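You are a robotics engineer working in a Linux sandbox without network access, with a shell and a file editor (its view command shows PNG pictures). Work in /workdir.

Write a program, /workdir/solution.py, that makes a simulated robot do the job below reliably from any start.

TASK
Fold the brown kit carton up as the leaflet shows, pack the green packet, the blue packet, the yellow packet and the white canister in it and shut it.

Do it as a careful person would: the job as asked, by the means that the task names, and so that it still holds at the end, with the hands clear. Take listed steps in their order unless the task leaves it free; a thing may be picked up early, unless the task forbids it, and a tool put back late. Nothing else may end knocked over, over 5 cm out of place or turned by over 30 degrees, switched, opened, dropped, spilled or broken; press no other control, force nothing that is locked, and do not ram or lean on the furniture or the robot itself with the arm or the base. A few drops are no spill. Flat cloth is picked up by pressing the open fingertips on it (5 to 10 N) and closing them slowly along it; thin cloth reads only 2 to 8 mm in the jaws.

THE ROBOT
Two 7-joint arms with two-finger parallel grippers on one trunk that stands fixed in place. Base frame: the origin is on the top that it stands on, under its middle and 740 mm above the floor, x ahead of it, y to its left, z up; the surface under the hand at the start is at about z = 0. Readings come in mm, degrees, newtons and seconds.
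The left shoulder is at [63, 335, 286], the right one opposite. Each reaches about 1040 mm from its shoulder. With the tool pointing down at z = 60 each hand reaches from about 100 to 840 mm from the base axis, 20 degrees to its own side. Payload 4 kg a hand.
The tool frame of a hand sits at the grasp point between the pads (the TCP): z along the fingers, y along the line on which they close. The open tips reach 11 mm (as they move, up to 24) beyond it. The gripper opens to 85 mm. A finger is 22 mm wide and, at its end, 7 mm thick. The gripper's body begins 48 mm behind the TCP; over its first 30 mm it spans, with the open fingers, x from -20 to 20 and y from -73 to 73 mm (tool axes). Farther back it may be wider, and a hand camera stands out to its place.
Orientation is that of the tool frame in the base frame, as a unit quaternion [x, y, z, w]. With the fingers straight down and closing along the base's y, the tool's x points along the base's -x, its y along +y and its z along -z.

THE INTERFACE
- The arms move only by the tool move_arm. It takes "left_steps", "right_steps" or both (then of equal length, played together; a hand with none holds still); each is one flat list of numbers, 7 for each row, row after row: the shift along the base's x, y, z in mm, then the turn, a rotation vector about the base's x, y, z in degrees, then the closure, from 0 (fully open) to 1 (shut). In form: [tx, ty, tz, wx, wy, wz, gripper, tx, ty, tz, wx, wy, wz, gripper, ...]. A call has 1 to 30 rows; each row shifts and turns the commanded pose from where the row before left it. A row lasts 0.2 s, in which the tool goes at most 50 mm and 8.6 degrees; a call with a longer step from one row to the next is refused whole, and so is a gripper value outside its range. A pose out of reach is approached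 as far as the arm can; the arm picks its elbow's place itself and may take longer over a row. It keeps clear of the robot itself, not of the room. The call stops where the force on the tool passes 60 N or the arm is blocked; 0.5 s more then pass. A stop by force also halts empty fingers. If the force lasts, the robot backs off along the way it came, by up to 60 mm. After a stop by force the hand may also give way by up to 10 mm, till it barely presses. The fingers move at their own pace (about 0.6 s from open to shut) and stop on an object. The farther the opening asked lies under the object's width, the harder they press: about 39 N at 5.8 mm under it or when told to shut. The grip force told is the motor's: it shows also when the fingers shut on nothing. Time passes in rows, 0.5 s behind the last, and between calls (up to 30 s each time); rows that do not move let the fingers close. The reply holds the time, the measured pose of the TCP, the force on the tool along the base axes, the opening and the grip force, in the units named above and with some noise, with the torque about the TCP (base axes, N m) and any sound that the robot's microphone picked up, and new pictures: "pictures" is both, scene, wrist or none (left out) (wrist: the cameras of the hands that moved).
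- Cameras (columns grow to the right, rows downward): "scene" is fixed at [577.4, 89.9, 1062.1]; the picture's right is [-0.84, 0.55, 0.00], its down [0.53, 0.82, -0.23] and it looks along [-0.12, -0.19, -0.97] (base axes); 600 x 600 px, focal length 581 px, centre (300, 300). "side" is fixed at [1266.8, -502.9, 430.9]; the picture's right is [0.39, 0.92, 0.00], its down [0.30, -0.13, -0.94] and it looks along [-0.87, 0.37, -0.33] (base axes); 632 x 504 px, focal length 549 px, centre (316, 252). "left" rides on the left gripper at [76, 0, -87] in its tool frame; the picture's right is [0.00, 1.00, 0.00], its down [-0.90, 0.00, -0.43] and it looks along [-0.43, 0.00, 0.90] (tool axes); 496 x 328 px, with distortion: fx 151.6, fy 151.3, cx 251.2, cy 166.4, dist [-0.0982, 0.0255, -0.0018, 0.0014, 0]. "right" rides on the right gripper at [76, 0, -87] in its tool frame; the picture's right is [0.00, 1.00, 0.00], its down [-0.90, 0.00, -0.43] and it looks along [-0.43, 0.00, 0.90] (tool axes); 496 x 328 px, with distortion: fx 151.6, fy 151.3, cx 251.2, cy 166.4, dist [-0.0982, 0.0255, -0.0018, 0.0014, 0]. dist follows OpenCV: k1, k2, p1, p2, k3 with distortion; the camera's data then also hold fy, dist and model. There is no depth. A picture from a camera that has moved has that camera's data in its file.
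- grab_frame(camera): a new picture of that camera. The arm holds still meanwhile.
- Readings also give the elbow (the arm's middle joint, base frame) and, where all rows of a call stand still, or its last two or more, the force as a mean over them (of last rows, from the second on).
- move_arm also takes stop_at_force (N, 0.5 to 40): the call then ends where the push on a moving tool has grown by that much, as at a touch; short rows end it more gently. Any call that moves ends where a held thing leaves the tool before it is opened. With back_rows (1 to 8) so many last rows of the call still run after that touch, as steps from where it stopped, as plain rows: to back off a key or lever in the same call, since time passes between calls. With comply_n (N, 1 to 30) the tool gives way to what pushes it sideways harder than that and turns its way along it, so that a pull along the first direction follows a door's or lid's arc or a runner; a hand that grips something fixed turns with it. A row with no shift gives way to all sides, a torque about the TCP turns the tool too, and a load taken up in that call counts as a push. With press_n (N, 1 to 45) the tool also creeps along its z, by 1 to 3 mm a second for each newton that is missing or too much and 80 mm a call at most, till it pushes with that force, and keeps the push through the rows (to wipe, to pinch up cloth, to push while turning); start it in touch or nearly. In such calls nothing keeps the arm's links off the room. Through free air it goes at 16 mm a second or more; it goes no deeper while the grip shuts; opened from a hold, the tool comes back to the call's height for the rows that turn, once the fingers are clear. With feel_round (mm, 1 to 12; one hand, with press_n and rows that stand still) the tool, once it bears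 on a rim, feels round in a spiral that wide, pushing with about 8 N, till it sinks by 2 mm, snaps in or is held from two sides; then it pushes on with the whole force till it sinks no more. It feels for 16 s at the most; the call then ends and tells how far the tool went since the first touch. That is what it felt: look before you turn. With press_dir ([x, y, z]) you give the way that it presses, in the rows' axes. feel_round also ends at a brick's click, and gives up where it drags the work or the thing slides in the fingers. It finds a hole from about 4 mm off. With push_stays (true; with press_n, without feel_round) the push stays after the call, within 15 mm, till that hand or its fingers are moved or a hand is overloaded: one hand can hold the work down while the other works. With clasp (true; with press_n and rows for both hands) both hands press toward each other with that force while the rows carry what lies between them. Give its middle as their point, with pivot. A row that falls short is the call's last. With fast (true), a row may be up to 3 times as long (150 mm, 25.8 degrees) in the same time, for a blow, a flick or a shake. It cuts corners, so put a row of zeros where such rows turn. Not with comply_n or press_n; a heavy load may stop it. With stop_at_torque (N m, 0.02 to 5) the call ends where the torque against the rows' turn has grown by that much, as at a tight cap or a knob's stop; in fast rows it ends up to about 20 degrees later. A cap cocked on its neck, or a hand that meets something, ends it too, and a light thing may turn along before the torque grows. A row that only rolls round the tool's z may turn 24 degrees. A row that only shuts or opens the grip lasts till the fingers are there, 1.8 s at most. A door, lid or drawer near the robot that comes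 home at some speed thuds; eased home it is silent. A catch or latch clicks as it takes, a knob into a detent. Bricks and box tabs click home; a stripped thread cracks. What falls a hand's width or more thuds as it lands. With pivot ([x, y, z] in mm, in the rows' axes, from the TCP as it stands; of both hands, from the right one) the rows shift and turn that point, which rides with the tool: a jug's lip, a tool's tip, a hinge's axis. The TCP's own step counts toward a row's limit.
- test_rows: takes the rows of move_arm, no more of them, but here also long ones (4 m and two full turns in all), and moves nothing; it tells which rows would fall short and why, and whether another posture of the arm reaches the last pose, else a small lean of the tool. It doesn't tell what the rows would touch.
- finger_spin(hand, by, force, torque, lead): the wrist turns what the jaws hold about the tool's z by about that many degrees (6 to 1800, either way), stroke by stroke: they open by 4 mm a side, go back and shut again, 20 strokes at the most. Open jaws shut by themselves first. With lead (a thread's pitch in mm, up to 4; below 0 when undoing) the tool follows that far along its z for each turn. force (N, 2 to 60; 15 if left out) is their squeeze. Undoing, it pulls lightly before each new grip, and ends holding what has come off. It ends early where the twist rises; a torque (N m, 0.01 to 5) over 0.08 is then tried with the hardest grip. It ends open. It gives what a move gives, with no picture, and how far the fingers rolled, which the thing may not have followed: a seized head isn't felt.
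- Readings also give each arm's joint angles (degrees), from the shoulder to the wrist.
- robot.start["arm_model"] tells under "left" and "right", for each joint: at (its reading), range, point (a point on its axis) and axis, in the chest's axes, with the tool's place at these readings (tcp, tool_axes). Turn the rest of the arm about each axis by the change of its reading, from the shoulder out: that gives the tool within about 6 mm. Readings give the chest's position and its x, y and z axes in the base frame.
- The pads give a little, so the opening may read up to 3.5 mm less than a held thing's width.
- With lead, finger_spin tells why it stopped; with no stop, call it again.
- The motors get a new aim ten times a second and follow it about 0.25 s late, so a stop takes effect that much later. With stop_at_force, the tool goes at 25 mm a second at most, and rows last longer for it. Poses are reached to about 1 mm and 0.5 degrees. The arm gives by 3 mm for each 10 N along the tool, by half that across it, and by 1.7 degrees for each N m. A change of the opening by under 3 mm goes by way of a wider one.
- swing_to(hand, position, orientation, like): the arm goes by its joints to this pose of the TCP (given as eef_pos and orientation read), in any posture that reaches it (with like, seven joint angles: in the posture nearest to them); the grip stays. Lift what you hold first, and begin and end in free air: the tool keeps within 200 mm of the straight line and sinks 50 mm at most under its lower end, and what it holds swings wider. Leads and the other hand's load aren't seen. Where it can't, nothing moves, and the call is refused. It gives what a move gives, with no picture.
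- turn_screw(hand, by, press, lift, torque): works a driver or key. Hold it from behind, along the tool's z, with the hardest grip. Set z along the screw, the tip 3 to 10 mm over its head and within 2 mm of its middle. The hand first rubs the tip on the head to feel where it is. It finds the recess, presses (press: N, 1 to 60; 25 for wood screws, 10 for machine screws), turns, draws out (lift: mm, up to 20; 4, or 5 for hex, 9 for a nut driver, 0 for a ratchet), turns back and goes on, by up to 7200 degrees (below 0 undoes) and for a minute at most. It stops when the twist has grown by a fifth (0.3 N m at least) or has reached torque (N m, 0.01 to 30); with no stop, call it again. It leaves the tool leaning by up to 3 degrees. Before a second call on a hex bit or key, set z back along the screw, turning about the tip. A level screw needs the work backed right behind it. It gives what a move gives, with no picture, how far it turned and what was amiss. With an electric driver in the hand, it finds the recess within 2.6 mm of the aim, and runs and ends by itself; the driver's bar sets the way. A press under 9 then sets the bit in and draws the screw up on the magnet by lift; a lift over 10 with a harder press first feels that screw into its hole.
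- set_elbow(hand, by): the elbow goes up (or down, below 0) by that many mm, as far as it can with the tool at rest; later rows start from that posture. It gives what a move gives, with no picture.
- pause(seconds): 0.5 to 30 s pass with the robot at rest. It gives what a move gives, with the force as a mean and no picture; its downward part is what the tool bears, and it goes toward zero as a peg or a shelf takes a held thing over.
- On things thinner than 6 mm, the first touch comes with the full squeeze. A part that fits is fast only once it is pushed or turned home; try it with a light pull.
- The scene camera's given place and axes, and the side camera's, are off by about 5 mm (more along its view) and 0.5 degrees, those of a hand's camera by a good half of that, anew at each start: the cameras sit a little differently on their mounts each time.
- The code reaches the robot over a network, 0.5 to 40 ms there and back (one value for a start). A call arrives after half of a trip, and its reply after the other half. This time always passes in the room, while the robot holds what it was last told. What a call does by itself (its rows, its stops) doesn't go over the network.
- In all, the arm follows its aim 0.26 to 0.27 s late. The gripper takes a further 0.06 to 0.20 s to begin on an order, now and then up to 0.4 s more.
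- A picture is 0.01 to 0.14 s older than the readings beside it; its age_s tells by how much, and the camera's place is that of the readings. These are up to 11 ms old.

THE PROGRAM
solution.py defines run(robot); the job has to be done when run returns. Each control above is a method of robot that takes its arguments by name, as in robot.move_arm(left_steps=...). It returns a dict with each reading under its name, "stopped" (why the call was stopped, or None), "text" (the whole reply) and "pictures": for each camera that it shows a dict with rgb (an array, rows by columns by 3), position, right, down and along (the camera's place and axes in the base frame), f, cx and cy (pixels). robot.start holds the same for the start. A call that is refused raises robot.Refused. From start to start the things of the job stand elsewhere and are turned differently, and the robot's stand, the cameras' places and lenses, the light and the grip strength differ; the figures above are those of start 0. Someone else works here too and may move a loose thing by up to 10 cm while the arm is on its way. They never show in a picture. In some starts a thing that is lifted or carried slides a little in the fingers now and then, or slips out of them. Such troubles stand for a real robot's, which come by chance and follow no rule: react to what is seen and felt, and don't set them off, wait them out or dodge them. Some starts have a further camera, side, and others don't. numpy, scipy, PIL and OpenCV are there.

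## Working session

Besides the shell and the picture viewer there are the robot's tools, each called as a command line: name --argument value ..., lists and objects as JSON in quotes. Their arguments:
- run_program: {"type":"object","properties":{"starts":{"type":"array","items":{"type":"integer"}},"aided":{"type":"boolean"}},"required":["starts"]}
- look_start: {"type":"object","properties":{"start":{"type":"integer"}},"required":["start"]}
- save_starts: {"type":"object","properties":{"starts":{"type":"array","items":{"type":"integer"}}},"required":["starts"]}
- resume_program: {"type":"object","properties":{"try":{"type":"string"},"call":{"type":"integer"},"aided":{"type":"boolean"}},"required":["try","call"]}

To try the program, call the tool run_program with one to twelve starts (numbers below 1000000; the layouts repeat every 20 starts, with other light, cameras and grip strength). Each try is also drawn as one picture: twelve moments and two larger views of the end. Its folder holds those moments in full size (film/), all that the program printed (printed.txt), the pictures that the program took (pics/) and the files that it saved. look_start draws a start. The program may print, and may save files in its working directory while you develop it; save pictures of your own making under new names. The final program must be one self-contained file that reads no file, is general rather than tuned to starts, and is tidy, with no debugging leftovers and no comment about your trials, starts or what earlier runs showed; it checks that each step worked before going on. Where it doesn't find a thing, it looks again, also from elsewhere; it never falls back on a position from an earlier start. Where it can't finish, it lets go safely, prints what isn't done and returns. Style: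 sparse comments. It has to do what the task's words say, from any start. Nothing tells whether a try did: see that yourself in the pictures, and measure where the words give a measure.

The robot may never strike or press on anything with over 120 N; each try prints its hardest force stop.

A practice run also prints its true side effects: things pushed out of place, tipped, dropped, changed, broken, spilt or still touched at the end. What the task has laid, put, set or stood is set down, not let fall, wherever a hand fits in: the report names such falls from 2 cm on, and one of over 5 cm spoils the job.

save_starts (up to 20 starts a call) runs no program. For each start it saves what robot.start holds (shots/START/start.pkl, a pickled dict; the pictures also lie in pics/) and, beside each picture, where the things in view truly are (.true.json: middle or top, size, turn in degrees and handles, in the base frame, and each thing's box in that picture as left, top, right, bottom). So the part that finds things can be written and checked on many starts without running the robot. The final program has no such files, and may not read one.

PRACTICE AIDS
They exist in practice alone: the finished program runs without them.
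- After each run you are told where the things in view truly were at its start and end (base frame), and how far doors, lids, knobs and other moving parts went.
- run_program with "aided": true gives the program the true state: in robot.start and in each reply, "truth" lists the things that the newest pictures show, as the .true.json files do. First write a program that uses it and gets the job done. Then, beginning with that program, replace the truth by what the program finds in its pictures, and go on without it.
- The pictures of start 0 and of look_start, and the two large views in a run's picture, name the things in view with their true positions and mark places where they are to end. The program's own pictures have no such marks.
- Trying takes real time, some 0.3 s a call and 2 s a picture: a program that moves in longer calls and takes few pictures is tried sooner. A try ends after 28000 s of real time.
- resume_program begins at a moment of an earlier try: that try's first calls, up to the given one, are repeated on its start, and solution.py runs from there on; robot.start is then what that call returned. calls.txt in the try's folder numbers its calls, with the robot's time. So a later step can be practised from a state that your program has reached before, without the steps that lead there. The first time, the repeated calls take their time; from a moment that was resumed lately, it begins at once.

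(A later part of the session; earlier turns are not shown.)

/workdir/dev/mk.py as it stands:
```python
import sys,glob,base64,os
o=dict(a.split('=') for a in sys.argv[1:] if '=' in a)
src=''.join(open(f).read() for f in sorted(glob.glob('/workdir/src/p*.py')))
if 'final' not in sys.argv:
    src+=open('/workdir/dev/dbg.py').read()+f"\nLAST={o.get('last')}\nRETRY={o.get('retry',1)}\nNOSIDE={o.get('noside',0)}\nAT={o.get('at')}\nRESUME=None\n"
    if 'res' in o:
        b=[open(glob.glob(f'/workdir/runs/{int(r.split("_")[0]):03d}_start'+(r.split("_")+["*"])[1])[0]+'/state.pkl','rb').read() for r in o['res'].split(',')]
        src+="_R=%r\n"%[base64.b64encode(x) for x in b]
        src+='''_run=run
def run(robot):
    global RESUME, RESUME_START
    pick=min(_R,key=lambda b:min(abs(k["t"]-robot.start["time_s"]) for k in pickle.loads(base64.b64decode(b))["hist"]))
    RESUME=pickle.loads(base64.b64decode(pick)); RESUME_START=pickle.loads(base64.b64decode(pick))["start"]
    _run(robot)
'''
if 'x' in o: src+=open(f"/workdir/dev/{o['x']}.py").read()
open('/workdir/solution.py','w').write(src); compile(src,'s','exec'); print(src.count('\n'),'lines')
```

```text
truly, at the end (base frame, mm): brown kit carton inside top [264.0, 310.0, 3.0], turned -150.0 degrees; brown kit carton wall top middle [229.0, 371.0, 51.0], turned to 90.9 degrees (shut 90.0, open 0.0); brown kit carton left side middle [343.0, 357.0, 26.0], turned to 89.5 degrees (shut 90.0, open 0.0); brown kit carton front wall middle [227.0, 374.0, 26.0], turned to 89.4 degrees (shut 90.0, open 0.0); brown kit carton inner wall middle [231.0, 367.0, 26.0], turned to 88.3 degrees (shut 90.0, open 0.0); brown kit carton lid flap middle [233.0, 363.0, 28.0], turned to 86.0 degrees (shut 90.0, open 0.0); brown kit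 carton lid middle [267.0, 305.0, 49.0], turned to 93.7 degrees (shut 90.0, open 0.0)
truly, parts that move: brown kit carton right front ear turns from 90 (shut) to 0 (open) degrees: -0 at the start, -13.1 to 152.3 on the way, 89.6 at the end; brown kit carton right side turns from 90 (shut) to 0 (open) degrees: 0 at the start, 0 to 140.9 on the way, 89.6 at the end; brown kit carton inner wall turns from 90 (shut) to 0 (open) degrees: -0 at the start, -0.6 to 110.6 on the way, 88.3 at the end; brown kit carton wall top turns from 90 (shut) to 0 (open) degrees: -0 at the start, -0 to 97.9 on the way, 90.9 at the end; brown kit carton front wall turns from 90 (shut) to 0 (open) degrees: -0 at the start, -0 to 91.7 on the way, 89.4 at the end; brown kit carton right back ear turns from 90 (shut) to 0 (open) degrees: 0 at the start, -13.1 to 151.8 on the way, 89.4 at the end; brown kit carton left front ear turns from 90 (shut) to 0 (open) degrees: -0 at the start, -14.5 to 154.3 on the way, 89.6 at the end; brown kit carton back wall turns from 90 (shut) to 0 (open) degrees: -0 at the start, -0.9 to 90.5 on the way, 87.5 at the end
Setback: the arm fell short
Setback: injected in the lock
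END call 740 real 2087 fr=89 to=91 in=88 ba=88 li=94 fl=86 s+=90 w+=88 e++=90 e-+=89 s-=90 w-=88 e+-=90 e--=89

start 547: the program ran to its end; ended at 1388 s after 701 calls; force stops 0; side effects: none; picture: runs/068_start547/film.png
truly, at the start (base frame, mm): brown kit carton middle [297.0, 30.0, 2.0], turned 99.0 degrees; green packet middle [519.0, -215.0, 9.0], turned 43.0 degrees; brown kit carton inside top [295.0, 29.0, 3.0], turned 99.0 degrees; blue packet middle [426.0, -195.0, 9.0], turned 167.0 degrees; yellow packet middle [24.0, 166.0, 9.0], turned -107.0 degrees; white canister middle [162.0, 194.0, 9.0], turned 119.0 degrees; brown kit carton left front ear middle [410.0, -70.0, 2.0], turned to -0.0 degrees (shut 90.0, open 0.0); carton leaflet middle [393.0, -473.0, 133.0], turned 145.0 degrees; brown kit carton left side middle [314.0, -85.0, 2.0], turned to 0.0 degrees (shut 90.0, open 0.0); brown kit carton right front ear middle [376.0, 159.0, 2.0], turned to -0.0 degrees (shut 90.0, open 0.0); brown kit carton inner wall middle [446.0, 52.0, 2.0], turned to -0.0 degrees (shut 90.0, open 0.0); brown kit carton wall top middle [419.0, 48.0, 2.0], turned to -0.0 degrees (shut 90.0, open 0.0); brown kit carton front wall middle [392.0, 44.0, 2.0], turned to -0.0 degrees (shut 90.0, open 0.0); brown kit carton right side middle [279.0, 144.0, 2.0], turned to 0.0 degrees (shut 90.0, open 0.0); brown kit carton left back ear middle [219.0, -100.0, 2.0], turned to 0.0 degrees (shut 90.0, open 0.0); brown kit carton right back ear middle [185.0, 130.0, 2.0], turned to 0.0 degrees (shut 90.0, open 0.0)
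truly, at the end (base frame, mm): carton leaflet middle [393.0, -473.0, 133.0], turned 145.0 degrees
truly, parts that move: brown kit carton left front ear turns from 90 (shut) to 0 (open) degrees: -0 at the start, -15 to 152.6 on the way, 89.6 at the end; brown kit carton left side turns from 90 (shut) to 0 (open) degrees: 0 at the start, 0 to 141.7 on the way, 89.5 at the end; brown kit carton right front ear turns from 90 (shut) to 0 (open) degrees: -0 at the start, -18 to 152.5 on the way, 89.6 at the end; brown kit carton inner wall turns from 90 (shut) to 0 (open) degrees: -0 at the start, -1.6 to 102.8 on the way, 87.3 at the end; brown kit carton wall top turns from 90 (shut) to 0 (open) degrees: -0 at the start, -0.1 to 97.5 on the way, 91.9 at the end; brown kit carton front wall turns from 90 (shut) to 0 (open) degrees: -0 at the start, -0 to 91.2 on the way, 89.4 at the end; brown kit carton right side turns from 90 (shut) to 0 (open) degrees: 0 at the start, 0 to 142.6 on the way, 89.6 at the end; brown kit carton left back ear turns from 90 (shut) to 0 (open) degrees: 0 at the start, -15 to 153.1 on the way, 89.4 at the end
Setback: injected in the lock
END call 701 real 1981 fr=89 to=92 in=87 ba=87 li=93 fl=87 s+=90 w+=88 e++=90 e-+=89 s-=90 w-=88 e+-=90 e--=89

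start 548: the program ran to its end; ended at 1144 s after 552 calls; force stops 0; side effects: none; picture: runs/068_start548/film.png
truly, at the start (base frame, mm): brown kit carton middle [346.0, -87.0, 2.0], turned 154.0 degrees; green packet middle [596.0, -289.0, 9.0], turned -178.0 degrees; brown kit carton inside top [346.0, -89.0, 3.0], turned 154.0 degrees; blue packet middle [491.0, -235.0, 9.0], turned 179.0 degrees; yellow packet middle [187.0, 56.0, 9.0], turned -107.0 degrees; white canister middle [236.0, 234.0, 9.0], turned 126.0 degrees; brown kit carton inner wall middle [413.0, 49.0, 2.0], turned to -0.0 degrees (shut 90.0, open 0.0); brown kit carton wall top middle [401.0, 24.0, 2.0], turned to -0.0 degrees (shut 90.0, open 0.0); brown kit carton front wall middle [389.0, -1.0, 2.0], turned to -0.0 degrees (shut 90.0, open 0.0); brown kit carton left front ear middle [494.0, -51.0, 2.0], turned to -0.0 degrees (shut 90.0, open 0.0); brown kit carton left back ear middle [408.0, -224.0, 2.0], turned to 0.0 degrees (shut 90.0, open 0.0); brown kit carton right front ear middle [285.0, 51.0, 2.0], turned to -0.0 degrees (shut 90.0, open 0.0); brown kit carton left side middle [451.0, -139.0, 2.0], turned to 0.0 degrees (shut 90.0, open 0.0); brown kit carton left lid wing middle [357.0, -305.0, 2.0], turned to 0.0 degrees (shut 90.0, open 0.0); brown kit carton right side middle [242.0, -36.0, 2.0], turned to 0.0 degrees (shut 90.0, open 0.0); brown kit carton back wall middle [304.0, -174.0, 2.0], turned to -0.0 degrees (shut 90.0, open 0.0)
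truly, at the end (base frame, mm): brown kit carton middle [301.0, -190.0, 2.0], turned -44.0 degrees; green packet middle [340.0, -188.0, 12.0], turned -135.0 degrees; brown kit carton inside top [302.0, -189.0, 3.0], turned -44.0 degrees; blue packet middle [299.0, -149.0, 12.0], turned -133.0 degrees; yellow packet middle [303.0, -232.0, 12.0], turned -134.0 degrees; white canister middle [260.0, -188.0, 12.0], turned 142.0 degrees; carton leaflet middle [478.0, -550.0, 133.0], turned 151.0 degrees; brown kit carton right front ear middle [299.0, -283.0, 26.0], turned to 89.6 degrees (shut 90.0, open 0.0); brown kit carton wall top middle [254.0, -240.0, 51.0], turned to 89.7 degrees (shut 90.0, open 0.0)
truly, parts that move: brown kit carton inner wall turns from 90 (shut) to 0 (open) degrees: -0 at the start, -1.6 to 108.4 on the way, 89.6 at the end; brown kit carton wall top turns from 90 (shut) to 0 (open) degrees: -0 at the start, -0 to 97.8 on the way, 89.7 at the end; brown kit carton front wall turns from 90 (shut) to 0 (open) degrees: -0 at the start, -0 to 91.9 on the way, 89.4 at the end; brown kit carton left front ear turns from 90 (shut) to 0 (open) degrees: -0 at the start, -10.4 to 153.5 on the way, 89.6 at the end; brown kit carton left back ear turns from 90 (shut) to 0 (open) degrees: 0 at the start, -10.4 to 154 on the way, 89.4 at the end; brown kit carton right front ear turns from 90 (shut) to 0 (open) degrees: -0 at the start, -14.6 to 153.5 on the way, 89.6 at the end; brown kit carton left side turns from 90 (shut) to 0 (open) degrees: 0 at the start, 0 to 139.6 on the way, 89.5 at the end; brown kit carton left lid wing turns from 90 (shut) to 0 (open) degrees: 0 at the start, 0 to 146.7 on the way, 85.7 at the end
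Setback: injected in the lock
END call 552 real 1832 fr=89 to=90 in=90 ba=88 li=93 fl=86 s+=89 w+=88 e++=90 e-+=89 s-=90 w-=86 e+-=90 e--=89

start 550: the program ran to its end; ended at 1511 s after 733 calls; force stops 0; side effects: none; picture: runs/068_start550/film.png
truly, at the start (base frame, mm): brown kit carton middle [252.0, -12.0, 2.0], turned -96.0 degrees; green packet middle [184.0, 211.0, 9.0], turned -64.0 degrees; brown kit carton inside top [254.0, -12.0, 3.0], turned -96.0 degrees; blue packet middle [295.0, 233.0, 9.0], turned -148.0 degrees; yellow packet middle [165.0, -237.0, 9.0], turned -78.0 degrees; white canister middle [256.0, -218.0, 9.0], turned 127.0 degrees; carton leaflet middle [488.0, 373.0, 133.0], turned -80.0 degrees; brown kit carton right lid wing middle [431.0, -136.0, 2.0], turned to 0.0 degrees (shut 90.0, open 0.0); brown kit carton left back ear middle [359.0, 94.0, 2.0], turned to 0.0 degrees (shut 90.0, open 0.0); brown kit carton left lid wing middle [452.0, 74.0, 2.0], turned to 0.0 degrees (shut 90.0, open 0.0); brown kit carton right back ear middle [336.0, -137.0, 2.0], turned to 0.0 degrees (shut 90.0, open 0.0); brown kit carton lid middle [439.0, -30.0, 2.0], turned to -0.0 degrees (shut 90.0, open 0.0); brown kit carton left side middle [263.0, 103.0, 2.0], turned to 0.0 degrees (shut 90.0, open 0.0); brown kit carton lid flap middle [525.0, -39.0, 2.0], turned to 0.0 degrees (shut 90.0, open 0.0); brown kit carton back wall middle [348.0, -22.0, 2.0], turned to -0.0 degrees (shut 90.0, open 0.0); brown kit carton right side middle [241.0, -128.0, 2.0], turned to 0.0 degrees (shut 90.0, open 0.0)
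truly, at the end (base frame, mm): carton leaflet middle [488.0, 373.0, 133.0], turned -80.0 degrees
truly, parts that move: brown kit carton right lid wing turns from 90 (shut) to 0 (open) degrees: 0 at the start, 0 to 150.7 on the way, 87.8 at the end; brown kit carton left back ear turns from 90 (shut) to 0 (open) degrees: 0 at the start, -12.2 to 153.7 on the way, 89.4 at the end; brown kit carton left lid wing turns from 90 (shut) to 0 (open) degrees: 0 at the start, -3.3 to 145.7 on the way, 85 at the end; brown kit carton right back ear turns from 90 (shut) to 0 (open) degrees: 0 at the start, -13.1 to 152.4 on the way, 89.4 at the end; brown kit carton lid turns from 90 (shut) to 0 (open) degrees: -0 at the start, -3 to 92.9 on the way, 92.9 at the end; brown kit carton left side turns from 90 (shut) to 0 (open) degrees: 0 at the start, 0 to 140.4 on the way, 89.3 at the end; brown kit carton lid flap turns from 90 (shut) to 0 (open) degrees: 0 at the start, 0 to 103.7 on the way, 86.7 at the end; brown kit carton back wall turns from 90 (shut) to 0 (open) degrees: -0 at the start, -1.7 to 90.5 on the way, 87.4 at the end
Setback: the crease keeps only -1 degrees
Setback: injected in the lock
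Setback: the jaws did not get the green packet alone
END call 733 real 2112 fr=89 to=89 in=90 ba=87 li=93 fl=87 s+=89 w+=88 e++=90 e-+=89 s-=89 w-=85 e+-=90 e--=89

start 551: the program ran to its end; ended at 1368 s after 691 calls; force stops 0; side effects: none; picture: runs/068_start551/film.png
truly, at the start (base frame, mm): brown kit carton middle [223.0, 7.0, 2.0], turned -86.0 degrees; green packet middle [125.0, 209.0, 9.0], turned -167.0 degrees; brown kit carton inside top [225.0, 7.0, 3.0], turned -86.0 degrees; blue packet middle [221.0, 277.0, 9.0], turned 52.0 degrees; yellow packet middle [151.0, -233.0, 9.0], turned -96.0 degrees; white canister middle [338.0, -180.0, 9.0], turned -158.0 degrees; carton leaflet middle [437.0, 409.0, 133.0], turned -81.0 degrees; brown kit carton left lid wing middle [406.0, 125.0, 2.0], turned to 0.0 degrees (shut 90.0, open 0.0); brown kit carton left back ear middle [311.0, 129.0, 2.0], turned to 0.0 degrees (shut 90.0, open 0.0); brown kit carton right lid wing middle [420.0, -86.0, 2.0], turned to 0.0 degrees (shut 90.0, open 0.0); brown kit carton lid flap middle [496.0, 25.0, 2.0], turned to 0.0 degrees (shut 90.0, open 0.0); brown kit carton lid middle [410.0, 19.0, 2.0], turned to -0.0 degrees (shut 90.0, open 0.0); brown kit carton right back ear middle [326.0, -102.0, 2.0], turned to 0.0 degrees (shut 90.0, open 0.0); brown kit carton back wall middle [319.0, 13.0, 2.0], turned to -0.0 degrees (shut 90.0, open 0.0); brown kit carton left side middle [216.0, 123.0, 2.0], turned to 0.0 degrees (shut 90.0, open 0.0); brown kit carton right side middle [230.0, -109.0, 2.0], turned to 0.0 degrees (shut 90.0, open 0.0)
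truly, at the end (base frame, mm): brown kit carton middle [526.0, -18.0, 2.0], turned 166.0 degrees; carton leaflet middle [437.0, 409.0, 133.0], turned -81.0 degrees
truly, parts that move: brown kit carton left lid wing turns from 90 (shut) to 0 (open) degrees: 0 at the start, 0 to 147.3 on the way, 87.7 at the end; brown kit carton left back ear turns from 90 (shut) to 0 (open) degrees: 0 at the start, -16.3 to 152.3 on the way, 89.4 at the end; brown kit carton right lid wing turns from 90 (shut) to 0 (open) degrees: 0 at the start, 0 to 148.8 on the way, 87.7 at the end; brown kit carton lid flap turns from 90 (shut) to 0 (open) degrees: 0 at the start, 0 to 103.8 on the way, 86.9 at the end; brown kit carton lid turns from 90 (shut) to 0 (open) degrees: -0 at the start, -0.8 to 92.8 on the way, 92.8 at the end; brown kit carton right back ear turns from 90 (shut) to 0 (open) degrees: 0 at the start, -13.7 to 151.5 on the way, 89.4 at the end; brown kit carton back wall turns from 90 (shut) to 0 (open) degrees: -0 at the start, -0.1 to 90.5 on the way, 87.4 at the end; brown kit carton left side turns from 90 (shut) to 0 (open) degrees: 0 at the start, 0 to 141.9 on the way, 89.3 at the end
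Setback: injected in the lock
Setback: the jaws did not get the white canister alone
END call 691 real 2131 fr=89 to=88 in=92 ba=87 li=93 fl=87 s+=89 w+=88 e++=90 e-+=89 s-=89 w-=88 e+-=90 e--=89

start 552: the program ran to its end; ended at 1279 s after 610 calls; force stops 0; side effects: none; picture: runs/068_start552/film.png
truly, at the start (base frame, mm): brown kit carton middle [335.0, -37.0, 2.0], turned 104.0 degrees; green packet middle [568.0, -134.0, 9.0], turned 37.0 degrees; brown kit carton inside top [333.0, -37.0, 3.0], turned 104.0 degrees; blue packet middle [621.0, -289.0, 9.0], turned 44.0 degrees; yellow packet middle [241.0, 208.0, 9.0], turned 68.0 degrees; white canister middle [179.0, 245.0, 9.0], turned -37.0 degrees; brown kit carton left front ear middle [458.0, -125.0, 2.0], turned to -0.0 degrees (shut 90.0, open 0.0); brown kit carton left side middle [364.0, -149.0, 2.0], turned to 0.0 degrees (shut 90.0, open 0.0); brown kit carton right front ear middle [401.0, 100.0, 2.0], turned to -0.0 degrees (shut 90.0, open 0.0); brown kit carton right side middle [306.0, 76.0, 2.0], turned to 0.0 degrees (shut 90.0, open 0.0); brown kit carton wall top middle [455.0, -6.0, 2.0], turned to -0.0 degrees (shut 90.0, open 0.0); brown kit carton front wall middle [428.0, -13.0, 2.0], turned to -0.0 degrees (shut 90.0, open 0.0); brown kit carton inner wall middle [482.0, 1.0, 2.0], turned to -0.0 degrees (shut 90.0, open 0.0); brown kit carton left back ear middle [271.0, -173.0, 2.0], turned to 0.0 degrees (shut 90.0, open 0.0); brown kit carton right back ear middle [214.0, 52.0, 2.0], turned to 0.0 degrees (shut 90.0, open 0.0); brown kit carton back wall middle [242.0, -61.0, 2.0], turned to -0.0 degrees (shut 90.0, open 0.0)
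truly, at the end (base frame, mm): brown kit carton middle [407.0, 104.0, 2.0], turned -155.0 degrees; green packet middle [391.0, 64.0, 12.0], turned -66.0 degrees; brown kit carton inside top [408.0, 102.0, 3.0], turned -155.0 degrees; blue packet middle [444.0, 88.0, 12.0], turned 115.0 degrees; yellow packet middle [365.0, 119.0, 12.0], turned 115.0 degrees; white canister middle [420.0, 140.0, 12.0], turned -41.0 degrees; carton leaflet middle [450.0, -583.0, 133.0], turned 147.0 degrees
truly, parts that move: brown kit carton left front ear turns from 90 (shut) to 0 (open) degrees: -0 at the start, -14.9 to 152.4 on the way, 89.6 at the end; brown kit carton left side turns from 90 (shut) to 0 (open) degrees: 0 at the start, 0 to 141.7 on the way, 89.5 at the end; brown kit carton right front ear turns from 90 (shut) to 0 (open) degrees: -0 at the start, -14.9 to 153.8 on the way, 89.6 at the end; brown kit carton right side turns from 90 (shut) to 0 (open) degrees: 0 at the start, 0 to 141.7 on the way, 89.5 at the end; brown kit carton wall top turns from 90 (shut) to 0 (open) degrees: -0 at the start, -0 to 97.2 on the way, 90.5 at the end; brown kit carton front wall turns from 90 (shut) to 0 (open) degrees: -0 at the start, -0 to 91.4 on the way, 89.4 at the end; brown kit carton inner wall turns from 90 (shut) to 0 (open) degrees: -0 at the start, -0.8 to 103.4 on the way, 88.7 at the end; brown kit carton left back ear turns from 90 (shut) to 0 (open) degrees: 0 at the start, -14.8 to 153.1 on the way, 89.4 at the end
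Setback: the jaws did not get the green packet alone
Setback: injected in the lock
END call 610 real 1803 fr=89 to=90 in=89 ba=88 li=94 fl=86 s+=90 w+=88 e++=90 e-+=90 s-=90 w-=88 e+-=90 e--=89

start 556: the program ran to its end; ended at 1197 s after 583 calls; force stops 0; side effects: none; picture: runs/068_start556/film.png
truly, at the start (base frame, mm): brown kit carton middle [303.0, -81.0, 2.0], turned 99.0 degrees; green packet middle [385.0, -257.0, 9.0], turned 14.0 degrees; brown kit carton inside top [301.0, -82.0, 3.0], turned 99.0 degrees; blue packet middle [534.0, -268.0, 9.0], turned -32.0 degrees; yellow packet middle [206.0, 107.0, 9.0], turned 170.0 degrees; white canister middle [39.0, 81.0, 9.0], turned -114.0 degrees; carton leaflet middle [377.0, -514.0, 133.0], turned 146.0 degrees; brown kit carton left side middle [321.0, -196.0, 2.0], turned to 0.0 degrees (shut 90.0, open 0.0); brown kit carton right front ear middle [381.0, 49.0, 2.0], turned to -0.0 degrees (shut 90.0, open 0.0); brown kit carton left front ear middle [417.0, -181.0, 2.0], turned to -0.0 degrees (shut 90.0, open 0.0); brown kit carton inner wall middle [452.0, -58.0, 2.0], turned to -0.0 degrees (shut 90.0, open 0.0); brown kit carton wall top middle [425.0, -62.0, 2.0], turned to -0.0 degrees (shut 90.0, open 0.0); brown kit carton left back ear middle [226.0, -211.0, 2.0], turned to 0.0 degrees (shut 90.0, open 0.0); brown kit carton front wall middle [398.0, -66.0, 2.0], turned to -0.0 degrees (shut 90.0, open 0.0); brown kit carton right side middle [285.0, 34.0, 2.0], turned to 0.0 degrees (shut 90.0, open 0.0); brown kit carton back wall middle [208.0, -96.0, 2.0], turned to -0.0 degrees (shut 90.0, open 0.0)
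truly, at the end (base frame, mm): brown kit carton middle [339.0, -193.0, 2.0], turned -29.0 degrees; green packet middle [376.0, -178.0, 12.0], turned 61.0 degrees; brown kit carton inside top [340.0, -191.0, 3.0], turned -29.0 degrees; blue packet middle [326.0, -148.0, 12.0], turned 61.0 degrees; yellow packet middle [347.0, -230.0, 12.0], turned -119.0 degrees; white canister middle [299.0, -201.0, 12.0], turned -113.0 degrees; carton leaflet middle [377.0, -514.0, 133.0], turned 146.0 degrees; brown kit carton wall top middle [305.0, -253.0, 51.0], turned to 88.0 degrees (shut 90.0, open 0.0); brown kit carton right front ear middle [360.0, -283.0, 26.0], turned to 89.6 degrees (shut 90.0, open 0.0)
truly, parts that move: brown kit carton left side turns from 90 (shut) to 0 (open) degrees: 0 at the start, 0 to 143.3 on the way, 89.2 at the end; brown kit carton right front ear turns from 90 (shut) to 0 (open) degrees: -0 at the start, -16.4 to 152.4 on the way, 89.6 at the end; brown kit carton left front ear turns from 90 (shut) to 0 (open) degrees: -0 at the start, -20 to 154.9 on the way, 89.6 at the end; brown kit carton inner wall turns from 90 (shut) to 0 (open) degrees: -0 at the start, -0.7 to 109.8 on the way, 91.2 at the end; brown kit carton wall top turns from 90 (shut) to 0 (open) degrees: -0 at the start, -0.1 to 97.8 on the way, 88 at the end; brown kit carton left back ear turns from 90 (shut) to 0 (open) degrees: 0 at the start, -19.9 to 152.9 on the way, 89.4 at the end; brown kit carton front wall turns from 90 (shut) to 0 (open) degrees: -0 at the start, -0 to 90.9 on the way, 89.4 at the end; brown kit carton right side turns from 90 (shut) to 0 (open) degrees: 0 at the start, 0 to 142 on the way, 89.3 at the end
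Setback: injected in the lock
END call 583 real 1814 fr=89 to=88 in=91 ba=87 li=93 fl=87 s+=89 w+=88 e++=90 e-+=89 s-=89 w-=86 e+-=90 e--=89

start 557: the program ran to its end; ended at 1406 s after 723 calls; force stops 0; side effects: none; picture: runs/068_start557/film.png
truly, at the start (base frame, mm): brown kit carton middle [269.0, -285.0, 2.0], turned 93.0 degrees; green packet middle [212.0, -477.0, 9.0], turned -148.0 degrees; brown kit carton inside top [267.0, -285.0, 3.0], turned 93.0 degrees; blue packet middle [299.0, -514.0, 9.0], turned 91.0 degrees; yellow packet middle [242.0, 63.0, 9.0], turned -104.0 degrees; white canister middle [232.0, -64.0, 9.0], turned -151.0 degrees; brown kit carton right front ear middle [361.0, -164.0, 2.0], turned to -0.0 degrees (shut 90.0, open 0.0); brown kit carton left front ear middle [372.0, -396.0, 2.0], turned to -0.0 degrees (shut 90.0, open 0.0); brown kit carton right side middle [264.0, -169.0, 2.0], turned to 0.0 degrees (shut 90.0, open 0.0); brown kit carton left side middle [274.0, -401.0, 2.0], turned to 0.0 degrees (shut 90.0, open 0.0); brown kit carton inner wall middle [420.0, -278.0, 2.0], turned to -0.0 degrees (shut 90.0, open 0.0); brown kit carton wall top middle [393.0, -279.0, 2.0], turned to -0.0 degrees (shut 90.0, open 0.0); brown kit carton front wall middle [365.0, -280.0, 2.0], turned to -0.0 degrees (shut 90.0, open 0.0); brown kit carton right back ear middle [168.0, -173.0, 2.0], turned to 0.0 degrees (shut 90.0, open 0.0); brown kit carton left back ear middle [179.0, -405.0, 2.0], turned to 0.0 degrees (shut 90.0, open 0.0); brown kit carton back wall middle [173.0, -289.0, 2.0], turned to -0.0 degrees (shut 90.0, open 0.0)
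truly, at the end (base frame, mm): brown kit carton wall top middle [232.0, -372.0, 51.0], turned to 91.1 degrees (shut 90.0, open 0.0); brown kit carton right lid wing middle [344.0, -354.0, 31.0], turned to 87.8 degrees (shut 90.0, open 0.0); brown kit carton right side middle [346.0, -359.0, 26.0], turned to 89.4 degrees (shut 90.0, open 0.0); brown kit carton front wall middle [230.0, -375.0, 26.0], turned to 89.4 degrees (shut 90.0, open 0.0); brown kit carton inner wall middle [234.0, -369.0, 26.0], turned to 88.1 degrees (shut 90.0, open 0.0); brown kit carton lid flap middle [236.0, -365.0, 28.0], turned to 85.9 degrees (shut 90.0, open 0.0); brown kit carton lid middle [270.0, -307.0, 49.0], turned to 93.7 degrees (shut 90.0, open 0.0)
truly, parts that move: brown kit carton right front ear turns from 90 (shut) to 0 (open) degrees: -0 at the start, -14.1 to 152.5 on the way, 89.6 at the end; brown kit carton left front ear turns from 90 (shut) to 0 (open) degrees: -0 at the start, -12.7 to 152.7 on the way, 89.6 at the end; brown kit carton right side turns from 90 (shut) to 0 (open) degrees: 0 at the start, 0 to 141.3 on the way, 89.4 at the end; brown kit carton left side turns from 90 (shut) to 0 (open) degrees: 0 at the start, 0 to 140.6 on the way, 89.6 at the end; brown kit carton inner wall turns from 90 (shut) to 0 (open) degrees: -0 at the start, -0.4 to 102.6 on the way, 88.1 at the end; brown kit carton wall top turns from 90 (shut) to 0 (open) degrees: -0 at the start, -0.8 to 96.4 on the way, 91.1 at the end; brown kit carton front wall turns from 90 (shut) to 0 (open) degrees: -0 at the start, -0 to 91.6 on the way, 89.4 at the end; brown kit carton right back ear turns from 90 (shut) to 0 (open) degrees: 0 at the start, -14.1 to 153.1 on the way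, 89.4 at the end
Setback: injected in the lock
Setback: the blue packet slipped out
END call 723 real 2209 fr=89 to=91 in=88 ba=88 li=94 fl=86 s+=89 w+=88 e++=90 e-+=89 s-=90 w-=86 e+-=90 e--=89

start 559: the program ran to its end; ended at 1304 s after 623 calls; force stops 0; side effects: none; picture: runs/068_start559/film.png
truly, at the start (base frame, mm): brown kit carton middle [243.0, 40.0, 2.0], turned 99.0 degrees; green packet middle [574.0, -141.0, 9.0], turned 48.0 degrees; brown kit carton inside top [242.0, 40.0, 3.0], turned 99.0 degrees; blue packet middle [429.0, -265.0, 9.0], turned 14.0 degrees; yellow packet middle [131.0, 224.0, 9.0], turned -128.0 degrees; white canister middle [207.0, 295.0, 9.0], turned -145.0 degrees; brown kit carton left front ear middle [357.0, -60.0, 2.0], turned to -0.0 degrees (shut 90.0, open 0.0); brown kit carton inner wall middle [393.0, 63.0, 2.0], turned to -0.0 degrees (shut 90.0, open 0.0); brown kit carton wall top middle [366.0, 59.0, 2.0], turned to -0.0 degrees (shut 90.0, open 0.0); brown kit carton front wall middle [339.0, 54.0, 2.0], turned to -0.0 degrees (shut 90.0, open 0.0); brown kit carton left side middle [261.0, -75.0, 2.0], turned to 0.0 degrees (shut 90.0, open 0.0); brown kit carton right front ear middle [322.0, 169.0, 2.0], turned to -0.0 degrees (shut 90.0, open 0.0); brown kit carton left back ear middle [166.0, -89.0, 2.0], turned to 0.0 degrees (shut 90.0, open 0.0); brown kit carton right side middle [226.0, 155.0, 2.0], turned to 0.0 degrees (shut 90.0, open 0.0); brown kit carton back wall middle [148.0, 26.0, 2.0], turned to -0.0 degrees (shut 90.0, open 0.0); carton leaflet middle [363.0, -499.0, 133.0], turned 147.0 degrees
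truly, at the end (base frame, mm): brown kit carton middle [406.0, 110.0, 2.0], turned -153.0 degrees; green packet middle [392.0, 72.0, 12.0], turned 118.0 degrees; brown kit carton inside top [407.0, 109.0, 3.0], turned -153.0 degrees; blue packet middle [443.0, 100.0, 12.0], turned 117.0 degrees; yellow packet middle [364.0, 124.0, 12.0], turned -63.0 degrees; white canister middle [418.0, 148.0, 12.0], turned -147.0 degrees; carton leaflet middle [363.0, -499.0, 133.0], turned 147.0 degrees
truly, parts that move: brown kit carton left front ear turns from 90 (shut) to 0 (open) degrees: -0 at the start, -14.9 to 152.9 on the way, 89.6 at the end; brown kit carton inner wall turns from 90 (shut) to 0 (open) degrees: -0 at the start, -1.6 to 104.1 on the way, 89.2 at the end; brown kit carton wall top turns from 90 (shut) to 0 (open) degrees: -0 at the start, -0.2 to 97.8 on the way, 89.9 at the end; brown kit carton front wall turns from 90 (shut) to 0 (open) degrees: -0 at the start, -0 to 91.1 on the way, 89.4 at the end; brown kit carton left side turns from 90 (shut) to 0 (open) degrees: 0 at the start, 0 to 141.7 on the way, 89.3 at the end; brown kit carton right front ear turns from 90 (shut) to 0 (open) degrees: -0 at the start, -13.9 to 152.6 on the way, 89.7 at the end; brown kit carton left back ear turns from 90 (shut) to 0 (open) degrees: 0 at the start, -14.9 to 153.1 on the way, 89.4 at the end; brown kit carton right side turns from 90 (shut) to 0 (open) degrees: 0 at the start, 0 to 141.2 on the way, 89.4 at the end
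Setback: injected in the lock
Setback: the carton has moved
END call 623 real 2025 fr=89 to=90 in=89 ba=87 li=93 fl=86 s+=89 w+=87 e++=90 e-+=90 s-=89 w-=88 e+-=90 e--=89
```

```bash
cd /workdir && python3 dev/mk.py final && awk 'length>120' solution.py | head && wc -l solution.py && ls && ls tries 2>/dev/null | tail -5
```

```text
1962 lines
1962 solution.py
dev
pics
runs
shots
solution.py
src
src_053
start0
tmp
```

```bash
cd /workdir && cat dev/lg.sh; cat dev/mk.py
```

```text
#!/bin/bash
# lg.sh run[_start] [grep -v pattern] [tail]
r=${1%%_*}; s='*'; [[ $1 == *_* ]] && s=${1#*_}
for d in /workdir/runs/$(printf %03d $r)_start$s; do echo "== $(basename $d)"; grep -Ev "${2:-      do}" $d/log.txt | cut -c1-${W:-190} | tail -${3:-70}; done
import sys,glob,base64,os
o=dict(a.split('=') for a in sys.argv[1:] if '=' in a)
src=''.join(open(f).read() for f in sorted(glob.glob('/workdir/src/p*.py')))
if 'final' not in sys.argv:
    src+=open('/workdir/dev/dbg.py').read()+f"\nLAST={o.get('last')}\nRETRY={o.get('retry',1)}\nNOSIDE={o.get('noside',0)}\nAT={o.get('at')}\nRESUME=None\n"
    if 'res' in o:
        b=[open(glob.glob(f'/workdir/runs/{int(r.split("_")[0]):03d}_start'+(r.split("_")+["*"])[1])[0]+'/state.pkl','rb').read() for r in o['res'].split(',')]
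        src+="_R=%r\n"%[base64.b64encode(x) for x in b]
        src+='''_run=run
def run(robot):
    global RESUME, RESUME_START
    pick=min(_R,key=lambda b:min(abs(k["t"]-robot.start["time_s"]) for k in pickle.loads(base64.b64decode(b))["hist"]))
    RESUME=pickle.loads(base64.b64decode(pick)); RESUME_START=pickle.loads(base64.b64decode(pick))["start"]
    _run(robot)
'''
if 'x' in o: src+=open(f"/workdir/dev/{o['x']}.py").read()
open('/workdir/solution.py','w').write(src); compile(src,'s','exec'); print(src.count('\n'),'lines')
```

```bash
cd /workdir && for s in 540 544 550 559; do dev/lg.sh 68_$s "      do" 200 | grep -n -B6 -A6 -Ei "did not|fell short|keeps only|has moved" | head -60; echo ----------; done
```

```text
69-    things g:1/-1 b:0/-1 y:2/4 w:1/0
70-  station [433.3 -65.   29. ] {'in': 18}
71-  283 590s look a0.95 [433. -63.  29.] err [0.2 1.  0.1] to=54/54
72-  291 605s look a0.95 [433. -64.  29.] err [-0.8 -1.2  0.2]
73-  engage right left Seat F [-6. -5. 39.]
74-  ! 294 move_arm ['stopped in row 14 (left hand): the held thing left the tool; the commanded pose is now the measured one']
75:PRINT Setback: the tabs did not click home
76-  314 662s look a0.98 [427. -66.  29.] err [-1.4 -0.9 -0.2] fr=53/52 to=16/52 in=101/64 e+-=68/87
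77-    things g:1/-1 b:0/-1 y:2/-1 w:1/0
78-  319 680s look a0.99 [429. -67.  29.] err [ 0.3 -1.9  0.1] to=22/52 in=94/64 e-+=85/88
79-  327 690s look a0.98 [428. -65.  29.] err [-0.7  0.6  0.1] to=25/52 in=99/64
80-  engage right left Seat F [-7. -5. 42.]
81-  ! 334 move_arm ['stopped in row 3 (left hand): the held thing left the tool; the commanded pose is now the measured one']
----------
1-== 068_start544
2-STEP 0 call 0 t=0 real=0 finding the things
3-  ! 1 move_arm ['left hand out of reach, approached as far as the arm can: row 3 (row 3: joint 6 at its end (1 is at the shoulder); short by 13.0 mm and 0.0 degrees)']
4:PRINT Setback: the arm fell short
5-    things g:1/1 b:0/-2 y:1/1 w:0/-0
6-  34 90s survey a0.95 [ 237. -229.  329.] err [-0.5 -0.2  0.2]
7-  cams scene[ 5.8  0.5  3.7 -0.6  0.2 -0.6] right[-0.3 -0.  -3.6 -0.  -0.2 -0.1] left[-1.  -0.9  1.9 -0.1  0.  -0.2] side[ 2.2  1.7 -1.3  0.1 -0.1 -0.2] leaflet (array([ -40., -656.]), [-34.
8-STEP 1 call 34 t=90 real=180 folding the sides ('side', 1) 10 79
9-  station [480.  -20.  329.2] {'in': 20, 'e++': 27, 'e-+': 27, 's-': 21, 'e--': 28, 's+': 27, 'fr': 23, 'e+-': 28}
10-  probe [550.2  19.6] False
----------
68-  278 614s look a0.94 [ 506. -136.  176.] err [0.3 0.5 0.1] e++=87/87 s-=87/84
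69-  engage right left Press F [-7. -2. 29.]
70-  287 625s look a0.90 [ 510. -135.  176.] err [ 0.3 -0.5  0.2] s-=92/84
71-  299 656s look a0.98 [ 509. -137.  176.] err [-0.5 -0.3  0.3] to=16/7 in=-12/-2 s-=84/84
72-    things g:2/0 b:1/0 y:2/-2 w:1/0
73-  311 680s look a0.97 [ 509. -137.  176.] err [ 0.  -0.   0.3] to=13/7 in=-6/-2
74:PRINT Setback: the crease keeps only -1 degrees
75-  314 696s look a0.97 [ 509. -137.  176.] err [-0.3 -0.4  0.3] fr=-6/0 to=18/7 in=0/-2
76-  322 709s look a0.97 [ 511. -136.  176.] err [-0.6 -0.1  0.3] fr=-2/0 to=11/7
77-  engage right left Press F [-8. -3. 30.]
78-  336 729s look a0.97 [ 515. -135.  176.] err [-0.6 -1.1  0.3] fr=2/3 to=8/9
79-  348 762s look a0.97 [ 513. -137.  176.] err [ 0.3 -0.   0.4] fr=50/51 to=31/31 in=3/1
80-    things g:1/0 b:1/1 y:2/2 w:1/0
--
136-STEP 13 call 582 t=1236 real=1847 packing the green packet green packet
137-  586 1236s look a0.98 [520. -21.  75.] err [1.  1.2 0.3]
138-    things g:1/0 b:1/0 y:2/2 w:1/0
139-  carry green packet [185.4 210.7 -63.9] [484.4 -42.4  75.3]
140-  593 1253s look a0.99 [520. -21.  75.] err [0.7 0.7 0.3]
141-    things g:1/0 b:0/0 y:2/2 w:1/0
142:PRINT Setback: the jaws did not get the green packet alone
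143-  603 1270s look a0.98 [520. -21.  75.] err [0.9 1.2 0.3] e--=93/88
144-    things g:2/-2 b:1/0 y:2/2 w:1/0
145-  carry green packet [146.7 171.2 -60. ] [484.5 -42.5  75.3]
146-  610 1284s look a1.00 [521. -21.  75.] err [0.7 0.7 0.3]
147-    things g:1/-2 b:0/0 y:1/2 w:1/0
148-  ! 616 move_arm ["stopped in row 1 (right hand): the force on the tool changed by as much as was asked; the commanded pose now lies on the row's line, as far along as the tool got"]
----------
76-  station [410.  100.    8.5] {'in': 20}
77-  ! 281 move_arm ["stopped in row 2 (right hand): the force on the tool changed by as much as was asked; the commanded pose now lies on the row's line, as far along as the tool got"]
78-  probe [439.2 175.2] True
79-  ! 288 move_arm ["stopped in row 2 (left hand): the force on the tool changed by as much as was asked; the commanded pose now lies on the row's line, as far along as the tool got"]
80-  probe [482.2 110.8] True
81-  295 638s look a0.92 [375.  13.  12.] err [ 0.9 -0.4  0.2] fr=33/28 to=77/52 e-+=82/87 e+-=91/82
82:PRINT Setback: the carton has moved
83-  station [410.   60.   12.2] {'in': 20}
84-  302 654s look a0.99 [374.  13.  12.] err [-0.  -0.4  0.1] fr=27/28 to=62/52 e+-=84/82
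85-  310 667s look a0.99 [400.  49.  12.] err [-0.7 -0.2  0.4] fr=31/31 to=58/52 in=49/54 e-+=85/87
86-    things g:0/-2 b:1/2 y:2/0 w:1/-0
87-  314 678s look a0.96 [400.  50.  12.] err [-0.8  1.7  0.5] to=54/52 in=51/54 s+=87/84
88-  321 692s look a0.99 [401.  49.  12.] err [-0.3 -0.8  0.3] in=55/54 e++=86/87
----------
```

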